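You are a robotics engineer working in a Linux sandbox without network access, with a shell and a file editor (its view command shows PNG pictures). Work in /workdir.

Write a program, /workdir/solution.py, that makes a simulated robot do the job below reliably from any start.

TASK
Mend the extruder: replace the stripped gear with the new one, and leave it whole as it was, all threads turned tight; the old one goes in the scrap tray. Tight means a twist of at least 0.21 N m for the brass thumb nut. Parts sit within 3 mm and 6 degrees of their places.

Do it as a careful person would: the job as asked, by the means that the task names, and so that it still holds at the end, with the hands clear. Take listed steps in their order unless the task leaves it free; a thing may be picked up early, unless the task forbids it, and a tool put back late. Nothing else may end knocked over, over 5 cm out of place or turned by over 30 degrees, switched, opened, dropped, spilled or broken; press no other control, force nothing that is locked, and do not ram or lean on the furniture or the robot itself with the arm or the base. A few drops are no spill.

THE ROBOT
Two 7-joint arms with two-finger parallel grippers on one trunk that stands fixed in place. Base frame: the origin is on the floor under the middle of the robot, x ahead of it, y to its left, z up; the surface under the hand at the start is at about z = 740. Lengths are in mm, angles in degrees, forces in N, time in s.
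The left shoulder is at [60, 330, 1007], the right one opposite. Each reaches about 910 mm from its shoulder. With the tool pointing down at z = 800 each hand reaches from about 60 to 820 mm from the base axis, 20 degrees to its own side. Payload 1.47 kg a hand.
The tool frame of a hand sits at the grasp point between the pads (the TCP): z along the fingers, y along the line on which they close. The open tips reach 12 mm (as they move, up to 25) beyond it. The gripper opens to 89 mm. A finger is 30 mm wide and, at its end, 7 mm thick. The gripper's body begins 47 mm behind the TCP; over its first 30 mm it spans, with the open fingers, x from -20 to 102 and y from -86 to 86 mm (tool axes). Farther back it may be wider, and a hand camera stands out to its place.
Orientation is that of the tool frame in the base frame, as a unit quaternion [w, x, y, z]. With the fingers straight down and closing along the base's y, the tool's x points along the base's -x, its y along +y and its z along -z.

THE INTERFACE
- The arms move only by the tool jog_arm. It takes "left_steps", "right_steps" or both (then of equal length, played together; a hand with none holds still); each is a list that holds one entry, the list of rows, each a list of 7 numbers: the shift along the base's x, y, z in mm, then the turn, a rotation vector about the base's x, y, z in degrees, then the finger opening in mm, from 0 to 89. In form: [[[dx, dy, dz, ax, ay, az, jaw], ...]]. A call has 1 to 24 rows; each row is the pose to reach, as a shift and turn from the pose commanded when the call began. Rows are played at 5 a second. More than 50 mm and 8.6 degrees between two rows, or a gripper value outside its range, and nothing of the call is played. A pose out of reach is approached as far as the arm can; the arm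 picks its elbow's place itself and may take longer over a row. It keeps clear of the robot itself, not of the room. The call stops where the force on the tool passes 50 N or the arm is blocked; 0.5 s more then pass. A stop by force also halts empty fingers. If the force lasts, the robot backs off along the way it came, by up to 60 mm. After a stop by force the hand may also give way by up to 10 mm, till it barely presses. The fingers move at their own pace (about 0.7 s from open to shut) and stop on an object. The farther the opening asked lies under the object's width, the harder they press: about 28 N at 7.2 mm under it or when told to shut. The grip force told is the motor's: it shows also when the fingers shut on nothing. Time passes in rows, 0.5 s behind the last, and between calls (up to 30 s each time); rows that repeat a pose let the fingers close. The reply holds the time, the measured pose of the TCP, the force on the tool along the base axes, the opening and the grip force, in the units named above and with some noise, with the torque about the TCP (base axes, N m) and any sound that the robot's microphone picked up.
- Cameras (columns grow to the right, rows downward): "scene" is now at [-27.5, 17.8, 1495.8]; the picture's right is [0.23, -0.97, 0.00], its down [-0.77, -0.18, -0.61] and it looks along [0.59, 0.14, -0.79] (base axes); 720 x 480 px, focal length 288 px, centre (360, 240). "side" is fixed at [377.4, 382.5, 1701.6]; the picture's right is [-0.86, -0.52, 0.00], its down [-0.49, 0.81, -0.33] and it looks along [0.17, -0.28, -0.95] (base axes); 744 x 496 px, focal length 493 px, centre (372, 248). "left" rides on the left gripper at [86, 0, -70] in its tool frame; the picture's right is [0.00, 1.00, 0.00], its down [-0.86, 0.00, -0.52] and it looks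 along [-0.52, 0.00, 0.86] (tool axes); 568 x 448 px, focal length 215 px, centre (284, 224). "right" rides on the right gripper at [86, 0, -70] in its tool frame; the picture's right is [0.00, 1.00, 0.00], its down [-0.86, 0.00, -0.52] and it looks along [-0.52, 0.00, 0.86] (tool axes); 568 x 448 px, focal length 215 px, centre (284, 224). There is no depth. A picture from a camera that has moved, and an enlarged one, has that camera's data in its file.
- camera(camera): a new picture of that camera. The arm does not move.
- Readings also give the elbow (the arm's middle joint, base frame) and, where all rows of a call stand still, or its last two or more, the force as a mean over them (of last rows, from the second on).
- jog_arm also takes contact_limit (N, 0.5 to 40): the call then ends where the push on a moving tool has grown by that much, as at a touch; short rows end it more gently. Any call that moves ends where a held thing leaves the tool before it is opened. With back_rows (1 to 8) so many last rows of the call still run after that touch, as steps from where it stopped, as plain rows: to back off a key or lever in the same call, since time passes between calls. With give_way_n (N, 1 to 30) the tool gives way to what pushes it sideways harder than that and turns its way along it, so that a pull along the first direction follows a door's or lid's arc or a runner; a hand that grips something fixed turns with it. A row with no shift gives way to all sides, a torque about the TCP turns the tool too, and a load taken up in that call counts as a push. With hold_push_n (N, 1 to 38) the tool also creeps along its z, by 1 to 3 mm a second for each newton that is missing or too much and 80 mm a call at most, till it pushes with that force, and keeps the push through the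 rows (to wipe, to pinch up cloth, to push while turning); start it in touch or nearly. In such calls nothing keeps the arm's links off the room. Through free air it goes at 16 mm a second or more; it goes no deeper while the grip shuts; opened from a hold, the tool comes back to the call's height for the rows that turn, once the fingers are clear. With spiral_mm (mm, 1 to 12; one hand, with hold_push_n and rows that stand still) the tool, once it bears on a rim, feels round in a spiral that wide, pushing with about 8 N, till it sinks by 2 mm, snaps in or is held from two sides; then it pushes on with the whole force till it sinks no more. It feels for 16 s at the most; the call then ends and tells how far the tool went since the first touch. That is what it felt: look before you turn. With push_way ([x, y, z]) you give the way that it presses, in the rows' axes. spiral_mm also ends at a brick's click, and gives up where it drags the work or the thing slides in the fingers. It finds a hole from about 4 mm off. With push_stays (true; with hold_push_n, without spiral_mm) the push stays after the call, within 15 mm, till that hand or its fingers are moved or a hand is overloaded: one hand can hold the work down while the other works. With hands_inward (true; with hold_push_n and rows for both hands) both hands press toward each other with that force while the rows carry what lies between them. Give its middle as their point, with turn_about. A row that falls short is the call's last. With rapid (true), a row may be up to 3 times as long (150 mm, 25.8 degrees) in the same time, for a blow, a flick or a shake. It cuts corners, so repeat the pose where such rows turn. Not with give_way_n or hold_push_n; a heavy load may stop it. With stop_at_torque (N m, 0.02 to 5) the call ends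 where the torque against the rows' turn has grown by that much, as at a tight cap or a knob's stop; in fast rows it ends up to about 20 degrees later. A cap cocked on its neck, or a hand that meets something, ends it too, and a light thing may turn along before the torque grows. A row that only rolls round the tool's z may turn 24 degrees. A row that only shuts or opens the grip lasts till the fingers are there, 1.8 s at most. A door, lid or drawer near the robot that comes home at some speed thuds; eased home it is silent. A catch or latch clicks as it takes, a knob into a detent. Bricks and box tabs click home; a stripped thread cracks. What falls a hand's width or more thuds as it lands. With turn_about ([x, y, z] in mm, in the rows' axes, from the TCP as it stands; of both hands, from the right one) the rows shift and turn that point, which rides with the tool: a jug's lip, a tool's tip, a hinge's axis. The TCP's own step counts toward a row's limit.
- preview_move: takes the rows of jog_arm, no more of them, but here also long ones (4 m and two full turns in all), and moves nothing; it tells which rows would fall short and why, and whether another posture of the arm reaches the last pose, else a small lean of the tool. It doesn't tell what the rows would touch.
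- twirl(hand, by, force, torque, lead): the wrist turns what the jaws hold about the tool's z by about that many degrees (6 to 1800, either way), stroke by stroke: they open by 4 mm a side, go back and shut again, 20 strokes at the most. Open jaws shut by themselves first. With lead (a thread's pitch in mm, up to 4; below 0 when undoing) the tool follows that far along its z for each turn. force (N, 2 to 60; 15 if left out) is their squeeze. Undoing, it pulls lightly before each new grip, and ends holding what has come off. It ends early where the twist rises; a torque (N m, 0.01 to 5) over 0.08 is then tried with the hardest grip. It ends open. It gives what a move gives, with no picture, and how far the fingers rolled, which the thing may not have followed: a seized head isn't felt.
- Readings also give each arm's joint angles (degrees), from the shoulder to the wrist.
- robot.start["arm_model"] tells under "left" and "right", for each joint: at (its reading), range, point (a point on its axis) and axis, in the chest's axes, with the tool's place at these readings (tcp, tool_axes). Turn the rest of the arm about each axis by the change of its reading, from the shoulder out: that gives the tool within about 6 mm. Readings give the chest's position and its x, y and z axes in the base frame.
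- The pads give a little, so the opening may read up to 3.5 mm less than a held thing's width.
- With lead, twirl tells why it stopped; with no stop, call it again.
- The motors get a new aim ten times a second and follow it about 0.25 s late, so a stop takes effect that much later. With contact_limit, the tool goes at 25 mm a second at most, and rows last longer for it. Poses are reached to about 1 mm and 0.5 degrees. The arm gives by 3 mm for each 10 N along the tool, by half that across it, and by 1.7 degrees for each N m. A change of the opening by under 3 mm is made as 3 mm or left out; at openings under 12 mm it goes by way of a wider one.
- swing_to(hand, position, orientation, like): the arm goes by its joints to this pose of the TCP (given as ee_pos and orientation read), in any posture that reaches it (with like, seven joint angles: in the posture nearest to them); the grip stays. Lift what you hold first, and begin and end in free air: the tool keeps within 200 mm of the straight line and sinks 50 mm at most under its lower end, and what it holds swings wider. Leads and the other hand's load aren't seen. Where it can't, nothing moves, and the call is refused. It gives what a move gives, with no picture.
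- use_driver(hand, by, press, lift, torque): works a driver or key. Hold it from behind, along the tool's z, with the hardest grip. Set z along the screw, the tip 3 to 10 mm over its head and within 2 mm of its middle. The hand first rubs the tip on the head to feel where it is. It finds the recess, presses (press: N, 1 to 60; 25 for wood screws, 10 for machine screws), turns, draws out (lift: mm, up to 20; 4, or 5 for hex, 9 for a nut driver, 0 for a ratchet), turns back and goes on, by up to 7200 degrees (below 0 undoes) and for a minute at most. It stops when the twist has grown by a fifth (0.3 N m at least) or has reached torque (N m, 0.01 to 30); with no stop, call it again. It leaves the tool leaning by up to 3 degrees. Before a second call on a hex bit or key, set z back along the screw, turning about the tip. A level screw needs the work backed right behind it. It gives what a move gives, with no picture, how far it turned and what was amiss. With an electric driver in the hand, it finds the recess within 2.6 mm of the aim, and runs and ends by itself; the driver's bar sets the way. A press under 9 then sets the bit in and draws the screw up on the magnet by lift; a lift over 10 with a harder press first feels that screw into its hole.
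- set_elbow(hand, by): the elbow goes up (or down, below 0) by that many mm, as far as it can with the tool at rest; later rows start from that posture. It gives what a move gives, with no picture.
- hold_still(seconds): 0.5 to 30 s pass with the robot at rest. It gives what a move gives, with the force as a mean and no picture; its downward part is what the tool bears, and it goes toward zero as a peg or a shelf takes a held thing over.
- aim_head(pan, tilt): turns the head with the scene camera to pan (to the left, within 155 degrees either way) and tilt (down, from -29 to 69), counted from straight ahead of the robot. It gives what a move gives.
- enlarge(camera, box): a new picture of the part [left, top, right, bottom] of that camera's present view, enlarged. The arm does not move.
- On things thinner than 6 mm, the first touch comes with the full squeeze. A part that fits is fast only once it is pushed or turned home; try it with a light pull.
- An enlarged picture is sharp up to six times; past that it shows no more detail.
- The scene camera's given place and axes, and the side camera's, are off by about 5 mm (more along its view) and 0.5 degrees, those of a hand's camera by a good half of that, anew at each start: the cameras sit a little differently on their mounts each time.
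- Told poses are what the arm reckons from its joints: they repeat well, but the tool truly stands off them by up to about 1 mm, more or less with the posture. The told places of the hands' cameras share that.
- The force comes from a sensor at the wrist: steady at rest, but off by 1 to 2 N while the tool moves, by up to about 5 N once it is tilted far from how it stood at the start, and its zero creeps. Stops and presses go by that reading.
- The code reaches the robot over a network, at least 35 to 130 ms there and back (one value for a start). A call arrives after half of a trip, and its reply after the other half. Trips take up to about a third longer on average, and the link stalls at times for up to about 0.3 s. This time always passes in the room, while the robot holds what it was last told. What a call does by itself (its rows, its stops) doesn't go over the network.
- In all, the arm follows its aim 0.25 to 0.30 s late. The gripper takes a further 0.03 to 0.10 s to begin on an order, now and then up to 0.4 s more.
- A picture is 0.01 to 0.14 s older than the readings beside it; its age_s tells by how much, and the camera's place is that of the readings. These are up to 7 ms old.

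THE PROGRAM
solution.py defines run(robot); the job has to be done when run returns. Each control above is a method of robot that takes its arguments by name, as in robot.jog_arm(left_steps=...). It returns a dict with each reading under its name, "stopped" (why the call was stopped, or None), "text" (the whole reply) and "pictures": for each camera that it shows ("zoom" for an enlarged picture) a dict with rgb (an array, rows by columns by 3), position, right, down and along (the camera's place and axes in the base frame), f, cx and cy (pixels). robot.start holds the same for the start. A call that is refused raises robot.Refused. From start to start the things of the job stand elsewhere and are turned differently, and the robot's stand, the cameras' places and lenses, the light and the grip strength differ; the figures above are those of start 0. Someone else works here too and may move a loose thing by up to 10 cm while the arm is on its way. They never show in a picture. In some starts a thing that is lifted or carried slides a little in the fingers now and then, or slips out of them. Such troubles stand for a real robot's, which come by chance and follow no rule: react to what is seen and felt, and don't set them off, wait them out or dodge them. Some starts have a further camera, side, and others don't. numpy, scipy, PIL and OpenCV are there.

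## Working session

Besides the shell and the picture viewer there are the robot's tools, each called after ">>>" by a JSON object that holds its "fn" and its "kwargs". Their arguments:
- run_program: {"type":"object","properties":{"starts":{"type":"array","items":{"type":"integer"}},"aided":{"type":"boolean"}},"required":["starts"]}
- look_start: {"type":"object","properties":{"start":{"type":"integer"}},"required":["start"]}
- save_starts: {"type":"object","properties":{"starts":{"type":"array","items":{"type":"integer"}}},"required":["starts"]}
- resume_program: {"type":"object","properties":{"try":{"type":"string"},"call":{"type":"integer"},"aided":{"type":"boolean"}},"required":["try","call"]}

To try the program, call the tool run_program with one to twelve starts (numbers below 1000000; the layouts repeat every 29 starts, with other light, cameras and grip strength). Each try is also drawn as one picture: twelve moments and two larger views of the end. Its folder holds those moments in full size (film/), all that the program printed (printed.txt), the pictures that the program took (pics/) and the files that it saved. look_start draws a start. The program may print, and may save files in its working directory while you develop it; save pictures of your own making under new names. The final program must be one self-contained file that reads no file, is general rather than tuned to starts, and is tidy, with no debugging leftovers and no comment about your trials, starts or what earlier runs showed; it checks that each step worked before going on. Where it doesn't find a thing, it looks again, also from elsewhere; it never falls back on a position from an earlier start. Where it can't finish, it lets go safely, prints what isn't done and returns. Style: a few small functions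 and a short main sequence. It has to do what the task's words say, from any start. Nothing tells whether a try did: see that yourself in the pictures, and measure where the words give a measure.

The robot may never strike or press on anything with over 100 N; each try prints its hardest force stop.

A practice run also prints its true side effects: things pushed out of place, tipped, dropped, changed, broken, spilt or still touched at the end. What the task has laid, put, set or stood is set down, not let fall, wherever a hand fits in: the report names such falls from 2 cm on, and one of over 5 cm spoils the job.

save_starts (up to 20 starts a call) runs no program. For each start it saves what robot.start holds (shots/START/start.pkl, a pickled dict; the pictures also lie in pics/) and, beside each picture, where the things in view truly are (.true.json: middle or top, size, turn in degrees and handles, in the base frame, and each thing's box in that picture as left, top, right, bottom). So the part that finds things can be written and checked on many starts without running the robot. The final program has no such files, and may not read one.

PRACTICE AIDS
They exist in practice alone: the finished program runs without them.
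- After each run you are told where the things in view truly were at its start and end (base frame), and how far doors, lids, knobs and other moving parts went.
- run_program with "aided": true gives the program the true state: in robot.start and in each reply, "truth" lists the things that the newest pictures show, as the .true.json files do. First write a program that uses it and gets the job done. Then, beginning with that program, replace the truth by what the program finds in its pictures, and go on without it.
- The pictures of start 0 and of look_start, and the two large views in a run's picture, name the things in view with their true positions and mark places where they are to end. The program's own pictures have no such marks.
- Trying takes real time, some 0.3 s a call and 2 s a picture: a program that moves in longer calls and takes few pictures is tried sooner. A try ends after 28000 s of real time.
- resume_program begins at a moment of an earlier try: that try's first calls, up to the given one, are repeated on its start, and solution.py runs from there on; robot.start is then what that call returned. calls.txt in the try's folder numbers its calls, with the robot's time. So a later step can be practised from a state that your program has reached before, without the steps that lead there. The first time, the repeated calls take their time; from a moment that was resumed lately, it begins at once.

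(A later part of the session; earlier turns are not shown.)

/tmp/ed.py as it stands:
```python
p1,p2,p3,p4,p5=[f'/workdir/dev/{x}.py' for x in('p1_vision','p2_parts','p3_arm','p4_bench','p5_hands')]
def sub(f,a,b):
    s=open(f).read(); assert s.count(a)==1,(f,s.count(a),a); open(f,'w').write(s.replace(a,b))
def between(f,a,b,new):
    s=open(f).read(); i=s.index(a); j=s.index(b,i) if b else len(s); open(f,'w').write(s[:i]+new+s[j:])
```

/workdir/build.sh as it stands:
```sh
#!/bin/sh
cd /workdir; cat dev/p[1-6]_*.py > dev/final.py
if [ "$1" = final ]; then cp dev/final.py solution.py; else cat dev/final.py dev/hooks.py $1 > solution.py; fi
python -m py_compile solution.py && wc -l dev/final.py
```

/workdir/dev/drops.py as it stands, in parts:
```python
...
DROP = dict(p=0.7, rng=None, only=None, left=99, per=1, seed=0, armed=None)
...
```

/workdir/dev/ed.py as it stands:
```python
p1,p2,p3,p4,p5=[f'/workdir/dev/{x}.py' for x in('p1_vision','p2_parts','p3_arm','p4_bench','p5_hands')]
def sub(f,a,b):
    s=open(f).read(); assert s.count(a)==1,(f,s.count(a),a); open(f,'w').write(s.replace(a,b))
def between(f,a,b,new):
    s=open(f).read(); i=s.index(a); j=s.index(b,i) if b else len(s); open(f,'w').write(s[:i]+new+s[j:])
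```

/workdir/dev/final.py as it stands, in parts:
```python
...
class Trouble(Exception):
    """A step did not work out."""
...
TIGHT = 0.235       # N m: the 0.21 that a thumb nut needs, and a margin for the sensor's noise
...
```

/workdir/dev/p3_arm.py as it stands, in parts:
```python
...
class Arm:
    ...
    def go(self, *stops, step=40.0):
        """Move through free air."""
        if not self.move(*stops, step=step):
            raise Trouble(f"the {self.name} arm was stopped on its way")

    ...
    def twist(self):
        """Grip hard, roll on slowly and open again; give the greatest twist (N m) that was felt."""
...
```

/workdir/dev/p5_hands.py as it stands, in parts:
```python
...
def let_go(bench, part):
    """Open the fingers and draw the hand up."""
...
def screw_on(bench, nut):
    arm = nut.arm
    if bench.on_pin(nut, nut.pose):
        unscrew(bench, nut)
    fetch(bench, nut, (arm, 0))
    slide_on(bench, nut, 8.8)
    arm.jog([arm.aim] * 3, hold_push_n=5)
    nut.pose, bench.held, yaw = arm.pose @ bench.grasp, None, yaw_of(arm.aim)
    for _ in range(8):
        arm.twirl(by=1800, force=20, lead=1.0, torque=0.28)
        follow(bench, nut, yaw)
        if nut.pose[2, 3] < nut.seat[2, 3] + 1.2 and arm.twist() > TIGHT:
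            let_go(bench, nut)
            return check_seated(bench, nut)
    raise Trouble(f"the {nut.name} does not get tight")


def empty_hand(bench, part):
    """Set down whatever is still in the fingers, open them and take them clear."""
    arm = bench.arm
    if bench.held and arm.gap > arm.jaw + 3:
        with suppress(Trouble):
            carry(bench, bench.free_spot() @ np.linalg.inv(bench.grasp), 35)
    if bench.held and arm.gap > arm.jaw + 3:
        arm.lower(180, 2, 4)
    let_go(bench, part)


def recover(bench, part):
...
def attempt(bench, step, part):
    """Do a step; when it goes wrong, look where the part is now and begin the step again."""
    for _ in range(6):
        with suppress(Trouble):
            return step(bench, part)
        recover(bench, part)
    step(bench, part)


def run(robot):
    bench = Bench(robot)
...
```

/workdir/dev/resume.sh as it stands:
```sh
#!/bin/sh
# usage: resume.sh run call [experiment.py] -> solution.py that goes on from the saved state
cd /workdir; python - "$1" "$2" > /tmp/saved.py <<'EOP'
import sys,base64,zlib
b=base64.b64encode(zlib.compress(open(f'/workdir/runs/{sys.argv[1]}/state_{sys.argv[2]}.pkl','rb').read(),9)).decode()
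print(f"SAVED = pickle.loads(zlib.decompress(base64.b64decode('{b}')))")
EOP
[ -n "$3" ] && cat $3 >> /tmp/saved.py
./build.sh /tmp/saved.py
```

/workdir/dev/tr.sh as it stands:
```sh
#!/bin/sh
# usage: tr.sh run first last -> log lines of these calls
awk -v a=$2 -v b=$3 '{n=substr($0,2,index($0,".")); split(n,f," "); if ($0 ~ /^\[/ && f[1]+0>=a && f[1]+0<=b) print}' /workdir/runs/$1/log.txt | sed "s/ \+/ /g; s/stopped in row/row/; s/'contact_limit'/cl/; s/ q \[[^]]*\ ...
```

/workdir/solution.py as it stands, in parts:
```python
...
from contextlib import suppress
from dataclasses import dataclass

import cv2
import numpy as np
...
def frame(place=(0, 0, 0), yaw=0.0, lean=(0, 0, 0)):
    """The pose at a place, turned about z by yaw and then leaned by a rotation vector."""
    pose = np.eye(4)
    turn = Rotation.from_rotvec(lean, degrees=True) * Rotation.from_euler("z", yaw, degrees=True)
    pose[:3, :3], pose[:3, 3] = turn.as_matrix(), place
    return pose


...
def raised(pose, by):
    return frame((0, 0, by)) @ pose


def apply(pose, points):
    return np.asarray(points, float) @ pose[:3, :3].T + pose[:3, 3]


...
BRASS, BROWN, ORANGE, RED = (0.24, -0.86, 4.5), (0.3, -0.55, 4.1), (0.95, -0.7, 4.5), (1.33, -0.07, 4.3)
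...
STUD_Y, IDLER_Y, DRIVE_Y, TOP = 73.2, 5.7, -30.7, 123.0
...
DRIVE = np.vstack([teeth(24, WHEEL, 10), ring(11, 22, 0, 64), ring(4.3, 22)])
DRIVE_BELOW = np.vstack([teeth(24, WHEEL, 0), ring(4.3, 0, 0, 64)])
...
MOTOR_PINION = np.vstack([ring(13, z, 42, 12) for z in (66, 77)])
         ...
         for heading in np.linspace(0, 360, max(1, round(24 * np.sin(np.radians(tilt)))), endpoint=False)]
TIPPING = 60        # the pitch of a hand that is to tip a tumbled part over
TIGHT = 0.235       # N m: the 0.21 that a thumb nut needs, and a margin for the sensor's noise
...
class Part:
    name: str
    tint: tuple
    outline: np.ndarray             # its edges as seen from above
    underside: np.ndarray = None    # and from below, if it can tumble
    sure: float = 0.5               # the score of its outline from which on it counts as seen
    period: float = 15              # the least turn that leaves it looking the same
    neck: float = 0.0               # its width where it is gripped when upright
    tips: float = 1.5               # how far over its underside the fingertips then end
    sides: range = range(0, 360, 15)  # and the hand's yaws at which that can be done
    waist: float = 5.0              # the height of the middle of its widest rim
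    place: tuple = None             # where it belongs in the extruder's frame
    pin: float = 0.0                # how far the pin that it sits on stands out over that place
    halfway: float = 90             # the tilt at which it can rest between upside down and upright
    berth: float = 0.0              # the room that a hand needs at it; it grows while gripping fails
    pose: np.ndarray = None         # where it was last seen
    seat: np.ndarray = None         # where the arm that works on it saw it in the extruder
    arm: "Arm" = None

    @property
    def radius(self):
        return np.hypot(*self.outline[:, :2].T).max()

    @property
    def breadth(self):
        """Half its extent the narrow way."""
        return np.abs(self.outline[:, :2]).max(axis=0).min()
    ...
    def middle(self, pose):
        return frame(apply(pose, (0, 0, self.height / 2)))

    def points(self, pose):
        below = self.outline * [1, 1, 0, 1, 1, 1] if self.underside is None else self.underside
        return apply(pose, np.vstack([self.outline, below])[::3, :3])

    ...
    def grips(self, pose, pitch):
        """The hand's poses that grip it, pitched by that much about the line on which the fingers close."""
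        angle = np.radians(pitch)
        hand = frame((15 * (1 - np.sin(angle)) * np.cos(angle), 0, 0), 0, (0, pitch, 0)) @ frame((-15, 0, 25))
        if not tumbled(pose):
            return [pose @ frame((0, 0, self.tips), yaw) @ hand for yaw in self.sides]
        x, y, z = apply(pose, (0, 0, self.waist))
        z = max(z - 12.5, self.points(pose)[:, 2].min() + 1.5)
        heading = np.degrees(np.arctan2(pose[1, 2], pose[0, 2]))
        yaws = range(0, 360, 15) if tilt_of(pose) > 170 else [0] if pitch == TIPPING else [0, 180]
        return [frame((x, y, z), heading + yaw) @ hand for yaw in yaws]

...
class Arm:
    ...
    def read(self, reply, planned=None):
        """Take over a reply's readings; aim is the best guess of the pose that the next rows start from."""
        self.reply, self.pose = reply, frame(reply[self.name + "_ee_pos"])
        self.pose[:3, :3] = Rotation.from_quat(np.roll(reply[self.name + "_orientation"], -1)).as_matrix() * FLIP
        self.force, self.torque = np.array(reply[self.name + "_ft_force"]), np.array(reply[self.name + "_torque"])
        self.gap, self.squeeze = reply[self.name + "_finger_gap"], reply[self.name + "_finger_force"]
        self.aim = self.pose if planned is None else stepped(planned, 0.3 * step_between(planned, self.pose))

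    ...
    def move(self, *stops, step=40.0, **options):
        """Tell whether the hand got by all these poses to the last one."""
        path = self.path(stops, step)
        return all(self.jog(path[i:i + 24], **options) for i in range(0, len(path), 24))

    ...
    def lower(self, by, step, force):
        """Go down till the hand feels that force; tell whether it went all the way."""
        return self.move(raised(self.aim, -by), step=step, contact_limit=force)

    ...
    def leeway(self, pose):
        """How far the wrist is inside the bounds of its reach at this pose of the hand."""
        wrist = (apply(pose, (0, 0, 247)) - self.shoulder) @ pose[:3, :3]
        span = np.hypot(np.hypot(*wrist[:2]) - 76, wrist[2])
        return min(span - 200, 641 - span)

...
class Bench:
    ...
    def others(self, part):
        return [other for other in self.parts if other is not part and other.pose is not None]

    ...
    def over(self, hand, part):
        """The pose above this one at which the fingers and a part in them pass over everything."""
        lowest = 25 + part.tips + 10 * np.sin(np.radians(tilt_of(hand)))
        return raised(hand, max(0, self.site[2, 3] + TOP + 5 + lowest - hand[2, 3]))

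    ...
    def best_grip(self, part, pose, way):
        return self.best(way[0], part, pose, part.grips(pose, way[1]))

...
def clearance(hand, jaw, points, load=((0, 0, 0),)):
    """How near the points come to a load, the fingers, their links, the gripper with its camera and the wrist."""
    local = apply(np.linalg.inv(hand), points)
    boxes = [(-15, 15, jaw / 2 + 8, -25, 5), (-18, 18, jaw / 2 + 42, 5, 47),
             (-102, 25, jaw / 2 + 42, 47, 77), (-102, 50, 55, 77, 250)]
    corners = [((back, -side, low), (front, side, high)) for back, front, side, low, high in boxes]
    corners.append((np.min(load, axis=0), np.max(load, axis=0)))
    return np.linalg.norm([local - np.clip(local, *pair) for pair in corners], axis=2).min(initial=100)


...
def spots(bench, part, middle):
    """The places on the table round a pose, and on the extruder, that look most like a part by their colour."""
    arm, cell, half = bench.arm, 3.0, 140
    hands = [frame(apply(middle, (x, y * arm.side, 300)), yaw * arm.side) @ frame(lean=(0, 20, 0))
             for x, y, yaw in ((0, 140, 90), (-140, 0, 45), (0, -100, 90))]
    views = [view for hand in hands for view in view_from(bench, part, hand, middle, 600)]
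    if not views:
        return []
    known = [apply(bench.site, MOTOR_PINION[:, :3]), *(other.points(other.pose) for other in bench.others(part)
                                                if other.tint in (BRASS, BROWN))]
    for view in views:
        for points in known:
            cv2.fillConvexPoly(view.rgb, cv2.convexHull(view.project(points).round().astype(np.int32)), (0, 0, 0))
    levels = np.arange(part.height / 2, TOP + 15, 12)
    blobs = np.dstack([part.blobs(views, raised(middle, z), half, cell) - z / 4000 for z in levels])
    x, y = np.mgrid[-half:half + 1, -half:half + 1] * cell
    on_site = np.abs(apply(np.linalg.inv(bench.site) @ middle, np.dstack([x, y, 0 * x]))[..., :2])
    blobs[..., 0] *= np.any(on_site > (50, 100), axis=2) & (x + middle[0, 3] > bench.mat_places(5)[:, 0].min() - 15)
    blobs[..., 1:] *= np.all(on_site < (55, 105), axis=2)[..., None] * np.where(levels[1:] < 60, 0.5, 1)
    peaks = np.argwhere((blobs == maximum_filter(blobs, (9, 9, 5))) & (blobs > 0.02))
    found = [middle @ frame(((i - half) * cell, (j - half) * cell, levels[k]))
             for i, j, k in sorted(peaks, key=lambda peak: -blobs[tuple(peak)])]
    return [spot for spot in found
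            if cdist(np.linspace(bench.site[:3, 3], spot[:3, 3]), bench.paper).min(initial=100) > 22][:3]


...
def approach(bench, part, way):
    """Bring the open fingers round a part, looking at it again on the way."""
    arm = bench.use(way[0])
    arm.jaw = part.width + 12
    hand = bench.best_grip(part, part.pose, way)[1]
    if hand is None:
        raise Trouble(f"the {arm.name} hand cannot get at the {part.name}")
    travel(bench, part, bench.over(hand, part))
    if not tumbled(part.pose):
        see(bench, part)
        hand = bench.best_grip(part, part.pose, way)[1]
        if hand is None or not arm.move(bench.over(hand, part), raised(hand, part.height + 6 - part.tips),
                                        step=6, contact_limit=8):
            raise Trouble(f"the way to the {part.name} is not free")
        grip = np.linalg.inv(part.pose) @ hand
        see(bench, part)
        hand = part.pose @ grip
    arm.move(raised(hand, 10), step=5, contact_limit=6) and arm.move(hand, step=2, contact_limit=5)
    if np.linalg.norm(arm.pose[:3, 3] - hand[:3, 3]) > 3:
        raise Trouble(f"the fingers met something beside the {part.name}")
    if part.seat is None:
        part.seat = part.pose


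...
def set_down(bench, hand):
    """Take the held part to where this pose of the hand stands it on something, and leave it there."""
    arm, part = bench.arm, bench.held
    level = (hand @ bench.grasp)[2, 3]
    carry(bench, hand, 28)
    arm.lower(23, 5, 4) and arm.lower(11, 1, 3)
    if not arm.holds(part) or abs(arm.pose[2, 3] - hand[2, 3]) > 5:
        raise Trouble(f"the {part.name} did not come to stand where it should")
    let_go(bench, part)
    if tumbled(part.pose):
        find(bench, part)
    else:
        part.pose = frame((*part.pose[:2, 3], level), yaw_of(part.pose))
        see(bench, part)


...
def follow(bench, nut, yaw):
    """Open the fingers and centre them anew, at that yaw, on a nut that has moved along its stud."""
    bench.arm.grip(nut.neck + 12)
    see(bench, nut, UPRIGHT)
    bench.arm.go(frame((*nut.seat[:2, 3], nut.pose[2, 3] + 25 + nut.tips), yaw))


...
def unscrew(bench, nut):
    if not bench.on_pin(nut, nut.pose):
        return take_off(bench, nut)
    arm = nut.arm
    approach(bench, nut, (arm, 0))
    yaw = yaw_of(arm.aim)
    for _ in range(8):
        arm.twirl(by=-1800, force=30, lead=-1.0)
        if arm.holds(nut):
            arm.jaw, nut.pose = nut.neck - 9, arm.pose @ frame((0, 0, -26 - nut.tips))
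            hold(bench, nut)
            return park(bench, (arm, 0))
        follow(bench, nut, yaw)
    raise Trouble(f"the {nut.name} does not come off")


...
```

```bash
cd /workdir; cp dev/final.py dev/keep_033.py; awk 'length>118 {print FILENAME":"FNR": "length": "$0}' dev/p[1-5]*.py; python -m pyflakes dev/final.py 2>&1 | head; python -m pycodestyle --max-line-length=120 dev/final.py 2>&1 | head; dev/tr.sh 033_start59 236 275 170
```

```text
dev/p1_vision.py:192: 120:     """Fit pairs of a view and an outline to the pictures' edges; slack is how far the pose's six numbers may be off."""
dev/p4_bench.py:20: 122:         self.drive = Part("drive gear", ORANGE, DRIVE, DRIVE_BELOW, 0.3, neck=22, tips=13, place=(0, DRIVE_Y, 77), pin=29)
dev/p4_bench.py:80: 123:         """The arm and the pitch of its hand that suit a part at a pose: the favourite if it will do, None if none will."""
dev/p4_bench.py:84: 121:         costs = {(arm, pitch): self.best_grip(part, pose, (arm, pitch))[0] + 60 * ((arm, pitch) != favourite) + 25 * rank
dev/p4_bench.py:109: 127:         effort = np.linalg.norm(places - now[:3, 3], axis=1) * (1 + 4 * share) + 0.3 * (self.site[0, 3] - places[:, 0]).clip(0)
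dev/p5_hands.py:106: 123:     hands = [frame((*part.middle(part.pose)[:2, 3], points[:, 2].max() + 25), arm.side * yaw) for yaw in range(0, 270, 15)]
python3.13: No module named pyflakes
python3.13: No module named pycodestyle
[236 943.0] left [583.2 95.4 893.8] F [-0.4 0.1 0.1] gap 27.2 0.1
[237 943.0] see bushing 0.65 [582.6 95. 831.2] yaw 59.8 tilt 0.0 moved [ 0.2 -0.1 0. ] | true [583.0, 95.0] 831.0 yaw -36.0 tilt 0
[237 943.0] attempt bridge
[237 943.0] put_on bridge
[237 943.0] fetch bridge left/0
[237 943.0] approach bridge left/0
[238 945.6] left [422. -24.7 894.4] F [0.3 0. 0.3] gap 41.9 0.1
[239 945.6] see bridge 0.99 [422.6 -24.6 740.2] yaw 0.0 tilt 0.0 moved [0.3 0.2 0. ] | true [423.0, -24.0] 740.0 yaw -90.0 tilt 0
[240 951.8] left {cl: 8} [423.1 -24.5 778.6] F [ 0. -0.1 -0.1] gap 41.9 0.0
[241 951.8] see bridge 0.98 [422.5 -24.2 740.2] yaw 0.0 tilt 0.0 moved [-0.1 0.4 0. ] | true [423.0, -24.0] 740.0 yaw -90.0 tilt 0
[242 953.2] left {cl: 6} [423. -24.3 776.6] F [-0.4 0.1 0.2] gap 41.9 0.0
[243 955.0] left {cl: 5} [422.8 -23.8 766.4] F [ 0.2 0.2 -0.2] gap 41.9 0.1
[244 956.2] left [422.7 -23.8 766.4] F [0. 0.5 0.5] gap 30.1 24.3
[244 956.2] slide_on bridge
[245 961.8] left [501.5 31.4 834.8] F [0. 0. 0.2] gap 21.1 0.1 ['row 22 (left hand): the held thing left the tool']
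[245 961.8] TROUBLE slide_on the left arm was stopped on its way
[245 961.8] recover bridge
[246 963.0] left [501.4 31.6 834.4] F [0.1 0. 0. ] gap 33.3 0.1
[247 964.2] left [501.2 31.3 895.1] F [-0.1 0. 0.4] gap 33.3 0.1
[248 967.6] left [ 330. 480. 1059.9] F [0.1 0.1 0.2] gap 33.3 0.0
[249 968.5] swing_to left [ 330. 480.2 1060.1] F [ 0.3 0.2 -0.1] gap 33.3 0.0
[249 968.5] find bridge
[250 972.3] left [395.7 -52. 972.1] F [0.4 0.1 0.1] gap 88.8 0.1
[252 974.4] left [488.7 -89.5 972.7] F [0.3 0.1 0.4] gap 88.8 0.1
[253 974.4] recognise bridge 2 at [501.3 31.1 812.6] None
[254 981.3] left [358.1 40.5 972.9] F [-0.2 -0.2 0. ] gap 88.8 0.0
[255 981.3] recognise bridge 3 at [501.3 31.1 812.6] None
[255 981.3] spots bridge
[256 991.4] left [ 488. 175.9 1040.3] F [-0.8 -0.1 0.4] gap 88.8 0.1
[258 993.9] left [ 352.2 39.3 1040. ] F [-0.2 -0.7 0.3] gap 88.8 0.2
[260 996.4] left [ 487.9 -57.3 1040.2] F [-1.1 -0.2 0.5] gap 88.8 0.0
[261 996.4] spots [[486.0, -32.0, 744.0], [492.0, 55.0, 744.0], [489.0, 10.0, 744.0]]
[262 1001.5] left [ 329.5 480.1 1060. ] F [-0.1 0. 0.3] gap 88.8 0.1
[263 1002.4] swing_to left [ 329.8 479.7 1060.1] F [0.1 0. 0.2] gap 88.8 0.0
[264 1006.2] right [381.2 51.6 904. ] F [ 0.1 -0.6 -0.8] gap 88.8 0.2
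[266 1008.3] right [473.3 89.4 904.2] F [ 0.2 0. -0.6] gap 88.8 0.0
[267 1008.3] recognise bridge 2 at [486.3 -31.9 744.2] ('[490. 26.3 739.2] yaw -4.2 tilt 0.8', 'mid', array([489.9, 26.3, 743.2]), [0.9700000286102295, 0.9800000190734863
[267 1008.3] TRUE [([491.0, 26.0, 744.0], 0)]
[267 1008.3] put_on bridge
[267 1008.3] fetch bridge left/0
[267 1008.3] rake bridge
[268 1018.0] right [ 329.5 -480.2 1059.6] F [-0.1 -0.5 -0.7] gap 88.8 0.1
[269 1018.8] swing_to right [ 330. -479.8 1059.6] F [ 0.2 -0.7 -0.7] gap 88.8 0.1
[270 1022.9] left [490.1 26.9 783.8] F [0.3 0. 0.3] gap 0.0 22.4
[271 1025.9] left {cl: 3} [490.4 26.1 772.6] F [0.1 0. 0.5] gap 0.0 22.4 ['row 12 (left hand): CONTACT']
[272 1033.0] left {'hold_push_n': 5} [456. -33.9 772.7] F [0.6 0.8 5.4] gap 0.0 22.0
[273 1034.5] left [455. -34.1 892.7] F [0.3 0.1 0.1] gap 0.0 22.3
[273 1034.5] find bridge
[274 1037.4] left [384.6 -56.3 900.7] F [ 0.4 -0.3 0. ] gap 88.8 0.0
```

```bash
cd /tmp; cat > e.py <<'EOF'
from ed import *
sub(p1,'''    """Fit pairs of a view and an outline to the pictures' edges; slack is how far the pose's six numbers may be off."""''',
'''    """Fit pairs of a view and an outline to the pictures' edges; slack is how far the pose may be off."""''')
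sub(p4,'''        self.drive = Part("drive gear", ORANGE, DRIVE, DRIVE_BELOW, 0.3, neck=22, tips=13, place=(0, DRIVE_Y, 77), pin=29)
''','''        self.drive = Part("drive gear", ORANGE, DRIVE, DRIVE_BELOW, 0.3, neck=22, tips=13,
                          place=(0, DRIVE_Y, 77), pin=29)
''')
sub(p4,'''        """The arm and the pitch of its hand that suit a part at a pose: the favourite if it will do, None if none will."""''',
'''        """The arm and the pitch of its hand that suit a part at a pose, if any; the favourite if it will do."""''')
sub(p4,'''        costs = {(arm, pitch): self.best_grip(part, pose, (arm, pitch))[0] + 60 * ((arm, pitch) != favourite) + 25 * rank
                 for arm in self.arms for rank, pitch in enumerate(pitches)}
''','''        costs = {way: self.best_grip(part, pose, way)[0] + 60 * (way != favourite) + 25 * pitches.index(way[1])
                 for way in product(self.arms, pitches)}
''')
sub(p1,'''from dataclasses import dataclass
''','''from dataclasses import dataclass
from itertools import product
''')
sub(p4,'''        effort = np.linalg.norm(places - now[:3, 3], axis=1) * (1 + 4 * share) + 0.3 * (self.site[0, 3] - places[:, 0]).clip(0)
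''','''        effort = np.linalg.norm(places - now[:3, 3], axis=1) * (1 + 4 * share)
        effort += 0.3 * (self.site[0, 3] - places[:, 0]).clip(0)
''')
sub(p5,'''    hands = [frame((*part.middle(part.pose)[:2, 3], points[:, 2].max() + 25), arm.side * yaw) for yaw in range(0, 270, 15)]
    hand, arm.jaw = max(hands, key=lambda hand: min(clearance(hand, 0, obstacles), arm.leeway(hand))), 0.0
''','''    top = *part.middle(part.pose)[:2, 3], points[:, 2].max() + FINGER
    hands = [frame(top, arm.side * yaw) for yaw in range(0, 270, 15)]
    hand, arm.jaw = max(hands, key=lambda hand: min(clearance(hand, 0, obstacles), arm.leeway(hand))), 0.0
''')
sub(p2,'''TIPPING = 60        # the pitch''','''FINGER = 25         # how far the fingertips reach beyond the grasp point
TIPPING = 60        # the pitch''')
sub(p2,'''frame((-15, 0, 25))''','''frame((-15, 0, FINGER))''')
sub(p4,'''lowest = 25 + part.tips''','''lowest = FINGER + part.tips''')
sub(p4,'''boxes = [(-15, 15, jaw / 2 + 8, -25, 5),''','''boxes = [(-15, 15, jaw / 2 + 8, -FINGER, 5),''')
sub(p5,'''nut.pose[2, 3] + 25 + nut.tips''','''nut.pose[2, 3] + FINGER + nut.tips''')
sub(p5,'''frame((0, 0, -26 - nut.tips))''','''frame((0, 0, -FINGER - nut.tips - 1))''')
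sub(p4,'''    known = [apply(bench.site, MOTOR_PINION[:, :3]), *(other.points(other.pose) for other in bench.others(part)
                                                if other.tint in (BRASS, BROWN))]
''','''    known = [apply(bench.site, MOTOR_PINION[:, :3]),
             *(other.points(other.pose) for other in bench.others(part) if other.tint in (BRASS, BROWN))]
''')
sub(p5,'''    arm.move(raised(hand, 10), step=5, contact_limit=6) and arm.move(hand, step=2, contact_limit=5)
''','''    if arm.move(raised(hand, 10), step=5, contact_limit=6):
        arm.move(hand, step=2, contact_limit=5)
''')
sub(p5,'''    arm.lower(23, 5, 4) and arm.lower(11, 1, 3)
''','''    if arm.lower(23, 5, 4):
        arm.lower(11, 1, 3)
''')
sub(p2,'''    name: str
    tint: tuple
''','''    """A loose part: how it looks, how it is gripped and where it is."""

    name: str
    tint: tuple
''')
sub(p2,'''    arm: "Arm" = None
''','''    arm: "Arm" = None               # the arm that works on it
''')
EOF
python e.py; cd /workdir; ./build.sh final; awk 'length>120 {print FNR": "length}' solution.py; python - <<'EOF'
import ast,re
s=open('/workdir/solution.py').read(); t=ast.parse(s)
names=[n.name for n in ast.walk(t) if isinstance(n,(ast.FunctionDef,ast.ClassDef))]
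for n in t.body:
    if isinstance(n,ast.Assign):
        for x in ast.walk(n.targets[0]):
            if isinstance(x,ast.Name): names.append(x.id)
    if isinstance(n,(ast.Import,ast.ImportFrom)): names+= [a.asname or a.name for a in n.names]
print([n for n in names if len(re.findall(r'\b'+n+r'\b',s))<2])
EOF
grep -n "open(\|print(\|truth" solution.py
```

```text
1092 dev/final.py
[]
1085:        print("The extruder is mended.")
1087:        print(f"Stopped, as {trouble}. Not done:",
```

>>> {"fn": "run_program", "kwargs": {"starts": [91,93,94,96,97,99,100,101,102,103,106,107]}}

```text
start 91: the program ran to its end; ended at 1343 s after 363 calls; force stops 0; side effects: none; picture: runs/034_start91/film.png
truly, at the start (base frame, mm): new gear middle [704.0, 195.0, 753.0], turned -117.0 degrees; large drive gear middle [583.0, 59.0, 828.0], turned -90.0 degrees; gear bridge middle [583.0, 90.0, 844.0], turned -90.0 degrees; brass thumb nut middle [583.0, 163.0, 855.0], turned -90.0 degrees; brass thumb nut middle [583.0, 17.0, 855.0], turned -90.0 degrees; stripped gear middle [583.0, 96.0, 818.0], turned -90.0 degrees; scrap tray top [638.0, -135.0, 744.0], turned -90.0 degrees; scrap tray middle [638.0, -135.0, 751.0], turned -90.0 degrees
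truly, at the end (base frame, mm): new gear middle [583.0, 96.0, 818.0], turned -121.0 degrees; large drive gear middle [583.0, 59.0, 828.0], turned -90.0 degrees; gear bridge middle [584.0, 90.0, 844.0], turned -90.0 degrees; brass thumb nut middle [583.0, 163.0, 855.0], turned -162.0 degrees; brass thumb nut middle [583.0, 17.0, 855.0], turned 109.0 degrees; stripped gear middle [638.0, -134.0, 757.0], turned -30.0 degrees; scrap tray top [638.0, -135.0, 744.0], turned -90.0 degrees
The extruder is mended.

start 93: the program ran to its end; ended at 1269 s after 345 calls; force stops 0; side effects: none; picture: runs/034_start93/film.png
truly, at the start (base frame, mm): new gear middle [415.0, 90.0, 753.0], turned -86.0 degrees; large drive gear middle [483.0, -90.0, 828.0], turned -90.0 degrees; gear bridge middle [483.0, -60.0, 844.0], turned -90.0 degrees; brass thumb nut middle [483.0, 13.0, 855.0], turned -90.0 degrees; brass thumb nut middle [483.0, -133.0, 855.0], turned -90.0 degrees; stripped gear middle [483.0, -54.0, 818.0], turned -90.0 degrees; scrap tray top [454.0, -227.0, 744.0], turned -32.0 degrees; scrap tray middle [454.0, -227.0, 751.0], turned -32.0 degrees
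truly, at the end (base frame, mm): new gear middle [483.0, -54.0, 818.0], turned -90.0 degrees; large drive gear middle [483.0, -90.0, 828.0], turned -90.0 degrees; gear bridge middle [483.0, -60.0, 844.0], turned -90.0 degrees; brass thumb nut middle [483.0, 13.0, 855.0], turned -13.0 degrees; brass thumb nut middle [483.0, -133.0, 855.0], turned 96.0 degrees; stripped gear middle [454.0, -226.0, 757.0], turned -152.0 degrees; scrap tray top [454.0, -227.0, 744.0], turned -32.0 degrees; scrap tray middle [454.0, -227.0, 751.0], turned -32.0 degrees
The extruder is mended.

start 94: the program ran to its end; ended at 1398 s after 380 calls; force stops 0; side effects: none; picture: runs/034_start94/film.png
truly, at the start (base frame, mm): new gear middle [450.0, -96.0, 753.0], turned -89.0 degrees; large drive gear middle [533.0, 9.0, 828.0], turned -90.0 degrees; gear bridge middle [533.0, 40.0, 844.0], turned -90.0 degrees; brass thumb nut middle [533.0, 113.0, 855.0], turned -90.0 degrees; brass thumb nut middle [533.0, -33.0, 855.0], turned -90.0 degrees; stripped gear middle [533.0, 46.0, 818.0], turned -90.0 degrees; scrap tray top [588.0, -185.0, 744.0], turned -90.0 degrees; scrap tray middle [588.0, -185.0, 751.0], turned -90.0 degrees
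truly, at the end (base frame, mm): new gear middle [533.0, 45.0, 818.0], turned -90.0 degrees; large drive gear middle [533.0, 10.0, 828.0], turned -90.0 degrees; gear bridge middle [533.0, 39.0, 844.0], turned -90.0 degrees; brass thumb nut middle [533.0, 113.0, 855.0], turned 112.0 degrees; brass thumb nut middle [533.0, -33.0, 855.0], turned 154.0 degrees; stripped gear middle [587.0, -184.0, 757.0], turned -30.0 degrees; scrap tray top [588.0, -185.0, 744.0], turned -90.0 degrees
The extruder is mended.

start 96: the program ran to its end; ended at 1465 s after 418 calls; force stops 0; side effects: none; picture: runs/034_start96/film.png
truly, at the start (base frame, mm): new gear middle [524.0, 117.0, 753.0], turned -92.0 degrees; large drive gear middle [633.0, 59.0, 828.0], turned -90.0 degrees; gear bridge middle [633.0, 90.0, 844.0], turned -90.0 degrees; brass thumb nut middle [633.0, 163.0, 855.0], turned -90.0 degrees; brass thumb nut middle [633.0, 17.0, 855.0], turned -90.0 degrees; stripped gear middle [633.0, 96.0, 818.0], turned -90.0 degrees; scrap tray top [688.0, -135.0, 744.0], turned -90.0 degrees
truly, at the end (base frame, mm): new gear middle [633.0, 96.0, 818.0], turned -30.0 degrees; large drive gear middle [634.0, 59.0, 828.0], turned -90.0 degrees; gear bridge middle [633.0, 90.0, 844.0], turned -90.0 degrees; brass thumb nut middle [633.0, 163.0, 855.0], turned 17.0 degrees; brass thumb nut middle [633.0, 17.0, 855.0], turned 19.0 degrees; stripped gear middle [687.0, -135.0, 757.0], turned -91.0 degrees; scrap tray top [688.0, -135.0, 744.0], turned -90.0 degrees
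The extruder is mended.

start 97: the program ran to its end; ended at 1664 s after 408 calls; force stops 0; side effects: none; picture: runs/034_start97/film.png
truly, at the start (base frame, mm): new gear middle [538.0, 259.0, 753.0], turned -142.0 degrees; large drive gear middle [633.0, 9.0, 828.0], turned -90.0 degrees; gear bridge middle [633.0, 40.0, 844.0], turned -90.0 degrees; brass thumb nut middle [633.0, 113.0, 855.0], turned -90.0 degrees; brass thumb nut middle [633.0, -33.0, 855.0], turned -90.0 degrees; stripped gear middle [633.0, 46.0, 818.0], turned -90.0 degrees; scrap tray top [688.0, -185.0, 744.0], turned -90.0 degrees
truly, at the end (base frame, mm): new gear middle [633.0, 45.0, 818.0], turned -150.0 degrees; large drive gear middle [633.0, 9.0, 828.0], turned -90.0 degrees; gear bridge middle [633.0, 40.0, 844.0], turned -90.0 degrees; brass thumb nut middle [633.0, 113.0, 855.0], turned 180.0 degrees; brass thumb nut middle [633.0, -33.0, 855.0], turned -30.0 degrees; stripped gear middle [688.0, -184.0, 757.0], turned -150.0 degrees; scrap tray top [688.0, -185.0, 744.0], turned -90.0 degrees
The extruder is mended.

start 99: the program ran to its end; ended at 1230 s after 336 calls; force stops 0; side effects: none; picture: runs/034_start99/film.png
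truly, at the start (base frame, mm): new gear middle [378.0, 255.0, 753.0], turned -165.0 degrees; large drive gear middle [533.0, 59.0, 828.0], turned -90.0 degrees; gear bridge middle [533.0, 90.0, 844.0], turned -90.0 degrees; brass thumb nut middle [533.0, 163.0, 855.0], turned -90.0 degrees; brass thumb nut middle [533.0, 17.0, 855.0], turned -90.0 degrees; stripped gear middle [533.0, 96.0, 818.0], turned -90.0 degrees; scrap tray top [530.0, -82.0, 744.0], turned 99.0 degrees; scrap tray middle [530.0, -82.0, 751.0], turned 99.0 degrees
truly, at the end (base frame, mm): new gear middle [533.0, 96.0, 818.0], turned -150.0 degrees; large drive gear middle [533.0, 59.0, 828.0], turned -75.0 degrees; gear bridge middle [533.0, 90.0, 844.0], turned -90.0 degrees; brass thumb nut middle [533.0, 163.0, 855.0], turned 149.0 degrees; brass thumb nut middle [533.0, 17.0, 855.0], turned -44.0 degrees; stripped gear middle [530.0, -82.0, 757.0], turned -21.0 degrees; scrap tray top [530.0, -82.0, 744.0], turned 99.0 degrees
The extruder is mended.

start 100: the program ran to its end; ended at 1268 s after 342 calls; force stops 0; side effects: none; picture: runs/034_start100/film.png
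truly, at the start (base frame, mm): new gear middle [530.0, 171.0, 753.0], turned 172.0 degrees; large drive gear middle [533.0, -41.0, 828.0], turned -90.0 degrees; gear bridge middle [533.0, -10.0, 844.0], turned -90.0 degrees; brass thumb nut middle [533.0, 63.0, 855.0], turned -90.0 degrees; brass thumb nut middle [533.0, -83.0, 855.0], turned -90.0 degrees; stripped gear middle [533.0, -4.0, 818.0], turned -90.0 degrees; scrap tray top [487.0, -167.0, 744.0], turned 10.0 degrees; scrap tray middle [487.0, -167.0, 751.0], turned 10.0 degrees
truly, at the end (base frame, mm): new gear middle [533.0, -4.0, 818.0], turned 180.0 degrees; large drive gear middle [533.0, -41.0, 828.0], turned -90.0 degrees; gear bridge middle [533.0, -9.0, 844.0], turned -90.0 degrees; brass thumb nut middle [533.0, 63.0, 855.0], turned 108.0 degrees; brass thumb nut middle [533.0, -83.0, 855.0], turned -23.0 degrees; stripped gear middle [487.0, -164.0, 757.0], turned 131.0 degrees; scrap tray top [487.0, -167.0, 744.0], turned 10.0 degrees
The extruder is mended.

start 101: the program ran to its end; ended at 1243 s after 339 calls; force stops 0; side effects: none; picture: runs/034_start101/film.png
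truly, at the start (base frame, mm): new gear middle [593.0, 241.0, 753.0], turned -117.0 degrees; large drive gear middle [633.0, 9.0, 828.0], turned -90.0 degrees; gear bridge middle [633.0, 40.0, 844.0], turned -90.0 degrees; brass thumb nut middle [633.0, 113.0, 855.0], turned -90.0 degrees; brass thumb nut middle [633.0, -33.0, 855.0], turned -90.0 degrees; stripped gear middle [633.0, 46.0, 818.0], turned -90.0 degrees; scrap tray top [605.0, -133.0, 744.0], turned -118.0 degrees; scrap tray middle [605.0, -133.0, 751.0], turned -118.0 degrees
truly, at the end (base frame, mm): new gear middle [633.0, 46.0, 818.0], turned -120.0 degrees; large drive gear middle [633.0, 9.0, 828.0], turned -90.0 degrees; gear bridge middle [634.0, 39.0, 844.0], turned -90.0 degrees; brass thumb nut middle [633.0, 113.0, 855.0], turned 57.0 degrees; brass thumb nut middle [633.0, -33.0, 855.0], turned 17.0 degrees; stripped gear middle [605.0, -132.0, 757.0], turned -28.0 degrees; scrap tray top [605.0, -133.0, 744.0], turned -118.0 degrees
The extruder is mended.

start 102: the program ran to its end; ended at 1269 s after 335 calls; force stops 0; side effects: none; picture: runs/034_start102/film.png
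truly, at the start (base frame, mm): new gear middle [551.0, -137.0, 753.0], turned 89.0 degrees; large drive gear middle [533.0, -40.0, 828.0], turned -90.0 degrees; gear bridge middle [533.0, -10.0, 844.0], turned -90.0 degrees; brass thumb nut middle [533.0, 63.0, 855.0], turned -90.0 degrees; brass thumb nut middle [533.0, -83.0, 855.0], turned -90.0 degrees; stripped gear middle [533.0, -4.0, 818.0], turned -90.0 degrees; scrap tray top [588.0, -235.0, 744.0], turned -90.0 degrees; scrap tray middle [588.0, -235.0, 751.0], turned -90.0 degrees
truly, at the end (base frame, mm): new gear middle [533.0, -4.0, 818.0], turned 90.0 degrees; large drive gear middle [533.0, -40.0, 828.0], turned -75.0 degrees; gear bridge middle [533.0, -10.0, 844.0], turned -90.0 degrees; brass thumb nut middle [533.0, 63.0, 855.0], turned -164.0 degrees; brass thumb nut middle [533.0, -83.0, 855.0], turned -73.0 degrees; stripped gear middle [588.0, -232.0, 757.0], turned -150.0 degrees; scrap tray top [588.0, -235.0, 744.0], turned -90.0 degrees
The extruder is mended.

start 103: the program ran to its end; ended at 1425 s after 421 calls; force stops 0; side effects: none; picture: runs/034_start103/film.png
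truly, at the start (base frame, mm): new gear middle [658.0, 174.0, 753.0], turned -109.0 degrees; large drive gear middle [533.0, 59.0, 828.0], turned -90.0 degrees; gear bridge middle [533.0, 90.0, 844.0], turned -90.0 degrees; brass thumb nut middle [533.0, 163.0, 855.0], turned -90.0 degrees; brass thumb nut middle [533.0, 17.0, 855.0], turned -90.0 degrees; stripped gear middle [533.0, 96.0, 818.0], turned -90.0 degrees; scrap tray top [588.0, -135.0, 744.0], turned -90.0 degrees; scrap tray middle [588.0, -135.0, 751.0], turned -90.0 degrees
truly, at the end (base frame, mm): new gear middle [533.0, 96.0, 818.0], turned -120.0 degrees; large drive gear middle [533.0, 59.0, 828.0], turned -90.0 degrees; gear bridge middle [533.0, 90.0, 844.0], turned -90.0 degrees; brass thumb nut middle [533.0, 163.0, 855.0], turned -121.0 degrees; brass thumb nut middle [533.0, 17.0, 855.0], turned -104.0 degrees; stripped gear middle [588.0, -135.0, 757.0], turned -150.0 degrees; scrap tray top [588.0, -135.0, 744.0], turned -90.0 degrees
The extruder is mended.

start 106: the program ran to its end; ended at 1245 s after 332 calls; force stops 0; side effects: none; picture: runs/034_start106/film.png
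truly, at the start (base frame, mm): new gear middle [493.0, 79.0, 753.0], turned 139.0 degrees; large drive gear middle [583.0, 9.0, 828.0], turned -90.0 degrees; gear bridge middle [583.0, 40.0, 844.0], turned -90.0 degrees; brass thumb nut middle [583.0, 113.0, 855.0], turned -90.0 degrees; brass thumb nut middle [583.0, -33.0, 855.0], turned -90.0 degrees; stripped gear middle [583.0, 46.0, 818.0], turned -90.0 degrees; scrap tray top [638.0, -185.0, 744.0], turned -90.0 degrees; scrap tray middle [638.0, -185.0, 751.0], turned -90.0 degrees
truly, at the end (base frame, mm): new gear middle [583.0, 46.0, 818.0], turned -150.0 degrees; large drive gear middle [583.0, 9.0, 828.0], turned -90.0 degrees; gear bridge middle [583.0, 40.0, 844.0], turned -90.0 degrees; brass thumb nut middle [583.0, 113.0, 855.0], turned -42.0 degrees; brass thumb nut middle [583.0, -33.0, 855.0], turned -25.0 degrees; stripped gear middle [638.0, -185.0, 757.0], turned -30.0 degrees; scrap tray top [638.0, -185.0, 744.0], turned -90.0 degrees
The extruder is mended.

start 107: the program ran to its end; ended at 1265 s after 345 calls; force stops 0; side effects: none; picture: runs/034_start107/film.png
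truly, at the start (base frame, mm): new gear middle [401.0, 255.0, 753.0], turned -148.0 degrees; large drive gear middle [483.0, 10.0, 828.0], turned -90.0 degrees; gear bridge middle [483.0, 40.0, 844.0], turned -90.0 degrees; brass thumb nut middle [483.0, 113.0, 855.0], turned -90.0 degrees; brass thumb nut middle [483.0, -33.0, 855.0], turned -90.0 degrees; stripped gear middle [483.0, 46.0, 818.0], turned -90.0 degrees; scrap tray top [538.0, -185.0, 744.0], turned -90.0 degrees; scrap tray middle [538.0, -185.0, 751.0], turned -90.0 degrees
truly, at the end (base frame, mm): new gear middle [483.0, 46.0, 818.0], turned -150.0 degrees; large drive gear middle [483.0, 9.0, 828.0], turned -90.0 degrees; gear bridge middle [483.0, 39.0, 844.0], turned -90.0 degrees; brass thumb nut middle [483.0, 113.0, 855.0], turned 10.0 degrees; brass thumb nut middle [483.0, -33.0, 855.0], turned 60.0 degrees; stripped gear middle [538.0, -184.0, 757.0], turned -30.0 degrees; scrap tray top [538.0, -185.0, 744.0], turned -90.0 degrees
The extruder is mended.
```

View /workdir/runs/034_start96/film.png

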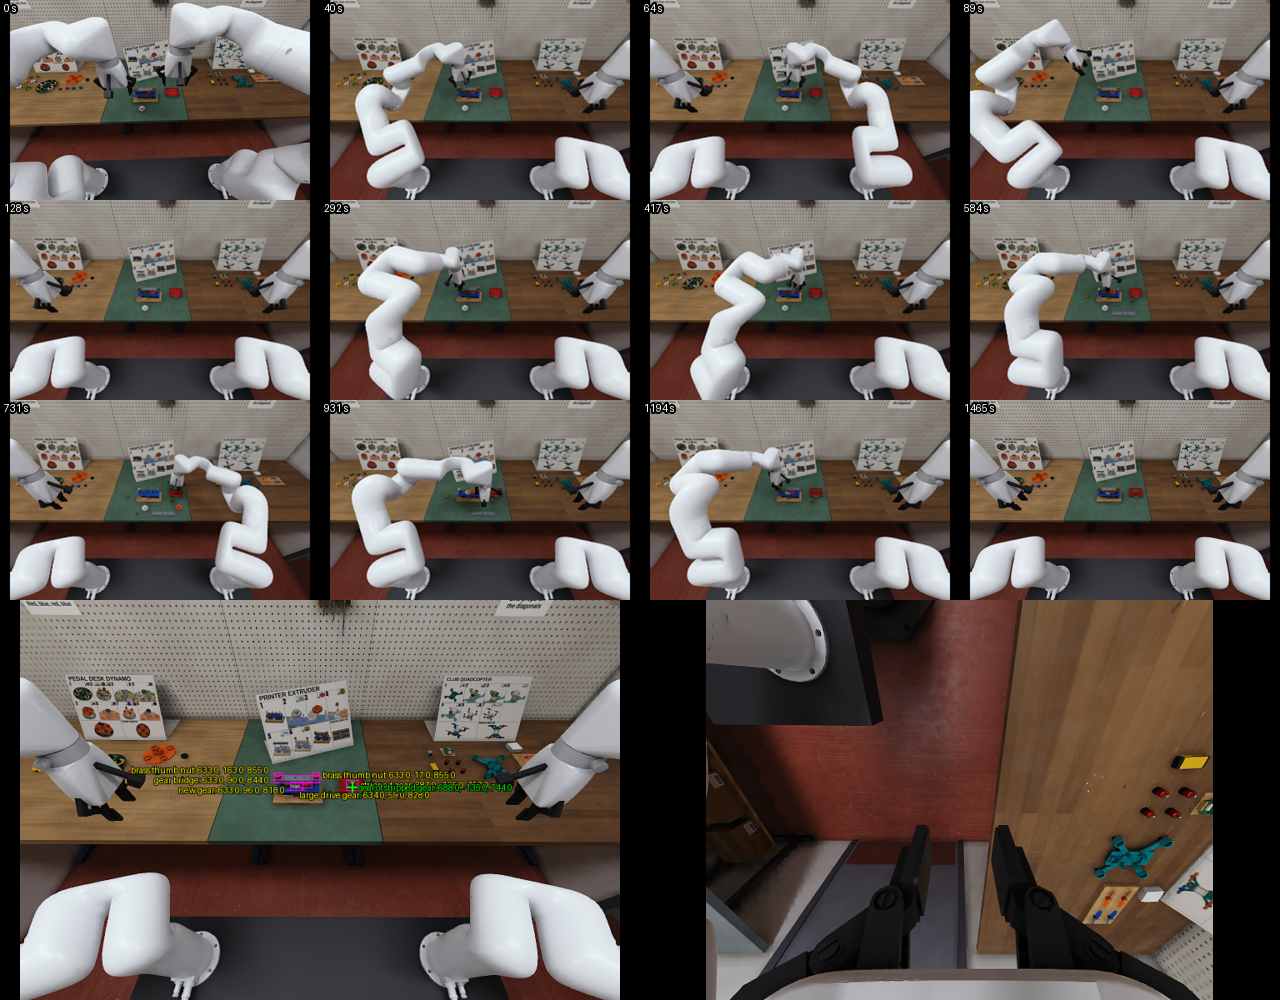

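```bash
cd /workdir; cp solution.py dev/keep_034_final.py; ls runs/034_start96 runs/034_start96/film; sed -n 150,175p runs/034_start96/calls.txt; for s in 91 93 94 96 97 99 100 101 102 103 106 107; do echo "$s: $(awk '{print $4}' runs/034_start$s/calls.txt | sort | uniq -c | tr -s ' \n' ' ')"; done; grep -h -i "left the tool\|thud\|crack" runs/034_start*/calls.txt | head
```

```text
runs/034_start96:
calls.txt
film
film.png
pics
printed.txt
solution.py

runs/034_start96/film:
00_0s.png
01_40s.png
02_64s.png
03_89s.png
04_128s.png
05_292s.png
06_417s.png
07_584s.png
08_731s.png
09_931s.png
10_1194s.png
11_1465s.png
150 607.0 s enlarge
151 608.5 s jog_arm
152 610.4 s jog_arm
153 612.4 s jog_arm
154 617.2 s jog_arm
155 623.4 s jog_arm
156 628.7 s jog_arm
157 630.6 s jog_arm
158 632.9 s jog_arm
159 634.2 s jog_arm
160 635.9 s jog_arm
161 636.0 s enlarge
162 640.4 s jog_arm
163 644.3 s swing_to
164 648.2 s jog_arm
165 648.4 s enlarge
166 650.5 s jog_arm
167 650.6 s enlarge
168 656.9 s jog_arm
169 657.9 s swing_to
170 661.6 s jog_arm
171 661.7 s enlarge
172 665.3 s jog_arm
173 665.5 s enlarge
174 666.9 s jog_arm
175 669.0 s jog_arm
91:  1 aim_head 1 camera 88 enlarge 250 jog_arm 10 swing_to 13 twirl 
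93:  1 aim_head 1 camera 87 enlarge 233 jog_arm 11 swing_to 12 twirl 
94:  1 aim_head 1 camera 96 enlarge 253 jog_arm 18 swing_to 11 twirl 
96:  1 aim_head 1 camera 100 enlarge 291 jog_arm 13 swing_to 12 twirl 
97:  1 aim_head 1 camera 107 enlarge 267 jog_arm 17 swing_to 15 twirl 
99:  1 aim_head 1 camera 88 enlarge 224 jog_arm 10 swing_to 12 twirl 
100:  1 aim_head 1 camera 86 enlarge 232 jog_arm 11 swing_to 11 twirl 
101:  1 aim_head 1 camera 87 enlarge 226 jog_arm 13 swing_to 11 twirl 
102:  1 aim_head 1 camera 90 enlarge 223 jog_arm 9 swing_to 11 twirl 
103:  1 aim_head 1 camera 89 enlarge 306 jog_arm 10 swing_to 14 twirl 
106:  1 aim_head 1 camera 86 enlarge 220 jog_arm 13 swing_to 11 twirl 
107:  1 aim_head 1 camera 87 enlarge 231 jog_arm 13 swing_to 12 twirl 
```

```bash
cd /tmp; cat > e.py <<'EOF'
from ed import *
sub(p3,'''            raise Trouble(f"the {self.name} arm was stopped on its way")''','''            raise Trouble(f"the {self.name} arm was stopped ({self.reply['stopped'] or 'out of reach'})")''')
sub(p5,'''        if nut.pose[2, 3] < nut.seat[2, 3] + 1.2 and arm.twist() > TIGHT:
            let_go(bench, nut)
''','''        if nut.pose[2, 3] < nut.seat[2, 3] + 1.2 and (twist := arm.twist()) > TIGHT:
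            print(f"The {nut.name} stands a twist of {twist:.2f} N m.")
            let_go(bench, nut)
''')
sub(p5,'''        with suppress(Trouble):
            return step(bench, part)
        recover(bench, part)
''','''        try:
            return step(bench, part)
        except Trouble as trouble:
            print(f"Looking for the {part.name} anew, as {trouble}.")
        recover(bench, part)
''')
EOF
python e.py; cd /workdir; cat dev/drops.py
```

```text
# self-made drops while carrying, to practise the recovery
DROP = dict(p=0.7, rng=None, only=None, left=99, per=1, seed=0, armed=None)
_travel, _go = travel, Arm.go
def travel(bench, part, goal):
    if DROP['rng'] is None: DROP['rng'] = np.random.default_rng(int(abs(bench.site[:3, 3].sum()) * 1000) + STATE['n'] + DROP['seed'])
    key = STATE['done']
    if bench.held and DROP['left'] and DROP.get(key, 0) < DROP['per'] and (not DROP['only'] or any(k in part.name for k in DROP['only'])) and DROP['rng'].random() < DROP['p']:
        DROP[key] = DROP.get(key, 0) + 1; DROP['left'] -= 1; DROP['armed'] = bench
    return _travel(bench, part, goal)
def _dgo(arm, *stops, step=40.0):
    bench, DROP['armed'] = DROP['armed'], None
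    if not bench: return _go(arm, *stops, step=step)
    part, path = bench.held, arm.path(stops, step)
    free = [i for i, p in enumerate(path[:-2]) if apart(p, arm.aim) > 6 or (p[2, 3] - arm.aim[2, 3] > 25 and not bench.on_extruder(arm.aim @ bench.grasp))]
    if not free: return _go(arm, *stops, step=step)
    i = int(DROP['rng'].choice(free)); path = path[:i + 2]
    while len(path) > 24: arm.jog(path[:8]); path = path[8:]; i -= 8
    rows = [[*step_between(arm.aim, p).tolist(), float(arm.jaw + 20 * (k >= i - 1))] for k, p in enumerate(path)]
    arm.read(arm.robot.jog_arm(**{arm.name + '_steps': [rows]})); _go(arm, raised(bench.over(arm.aim, part), 20)); arm.grip(arm.jaw)
    raise Trouble(f"DROP {part.name} at {apply(np.linalg.inv(bench.site), (path[i] @ bench.grasp)[:3, 3]).round()}")
Arm.go = _dgo
```

```bash
cd /workdir; grep "\] attempt" runs/033_start61/log.txt | tr -s ' ' | tr '\n' ';'; echo; grep "\] attempt" runs/033_start75/log.txt | tr -s ' '| tr '\n' ';'; cat > dev/e13.py <<'EOF'
def EXPERIMENT(bench):
    DROP.update(p=0.9, only=['bridge'], per=1)
    part = bench.bridge
    for i in range(7):
        for step in (put_on, take_off):
            STATE['done'] += 1
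            attempt(bench, step, part)
EOF
cat dev/drops.py dev/e13.py > /tmp/x.py; n=$(grep "\] attempt bridge" runs/033_start61/log.txt | tail -1 | sed 's/^\[ *\([0-9]*\).*/\1/'); echo $n; dev/resume.sh 033_start61 $n /tmp/x.py
```

```text
[ 66 143.7] attempt first thumb nut;[ 96 413.5] attempt second thumb nut;[120 630.5] attempt bridge;[137 664.2] attempt bushing;[152 690.5] attempt drive gear;[167 721.9] attempt stripped gear;[190 767.3] attempt new gear;[207 804.8] attempt drive gear;[221 839.1] attempt bushing;[259 912.2] attempt bridge;[273 941.0] attempt first thumb nut;[323 1158.4] attempt second thumb nut;
[ 66 143.3] attempt first thumb nut;[ 92 359.3] attempt second thumb nut;[116 590.9] attempt bridge;[130 614.2] attempt bushing;[145 639.4] attempt drive gear;[160 668.8] attempt stripped gear;[180 706.9] attempt new gear;[213 787.6] attempt drive gear;[227 820.6] attempt bushing;[241 848.7] attempt bridge;[255 875.6] attempt first thumb nut;[320 1107.3] attempt second thumb nut;259
1095 dev/final.py
```

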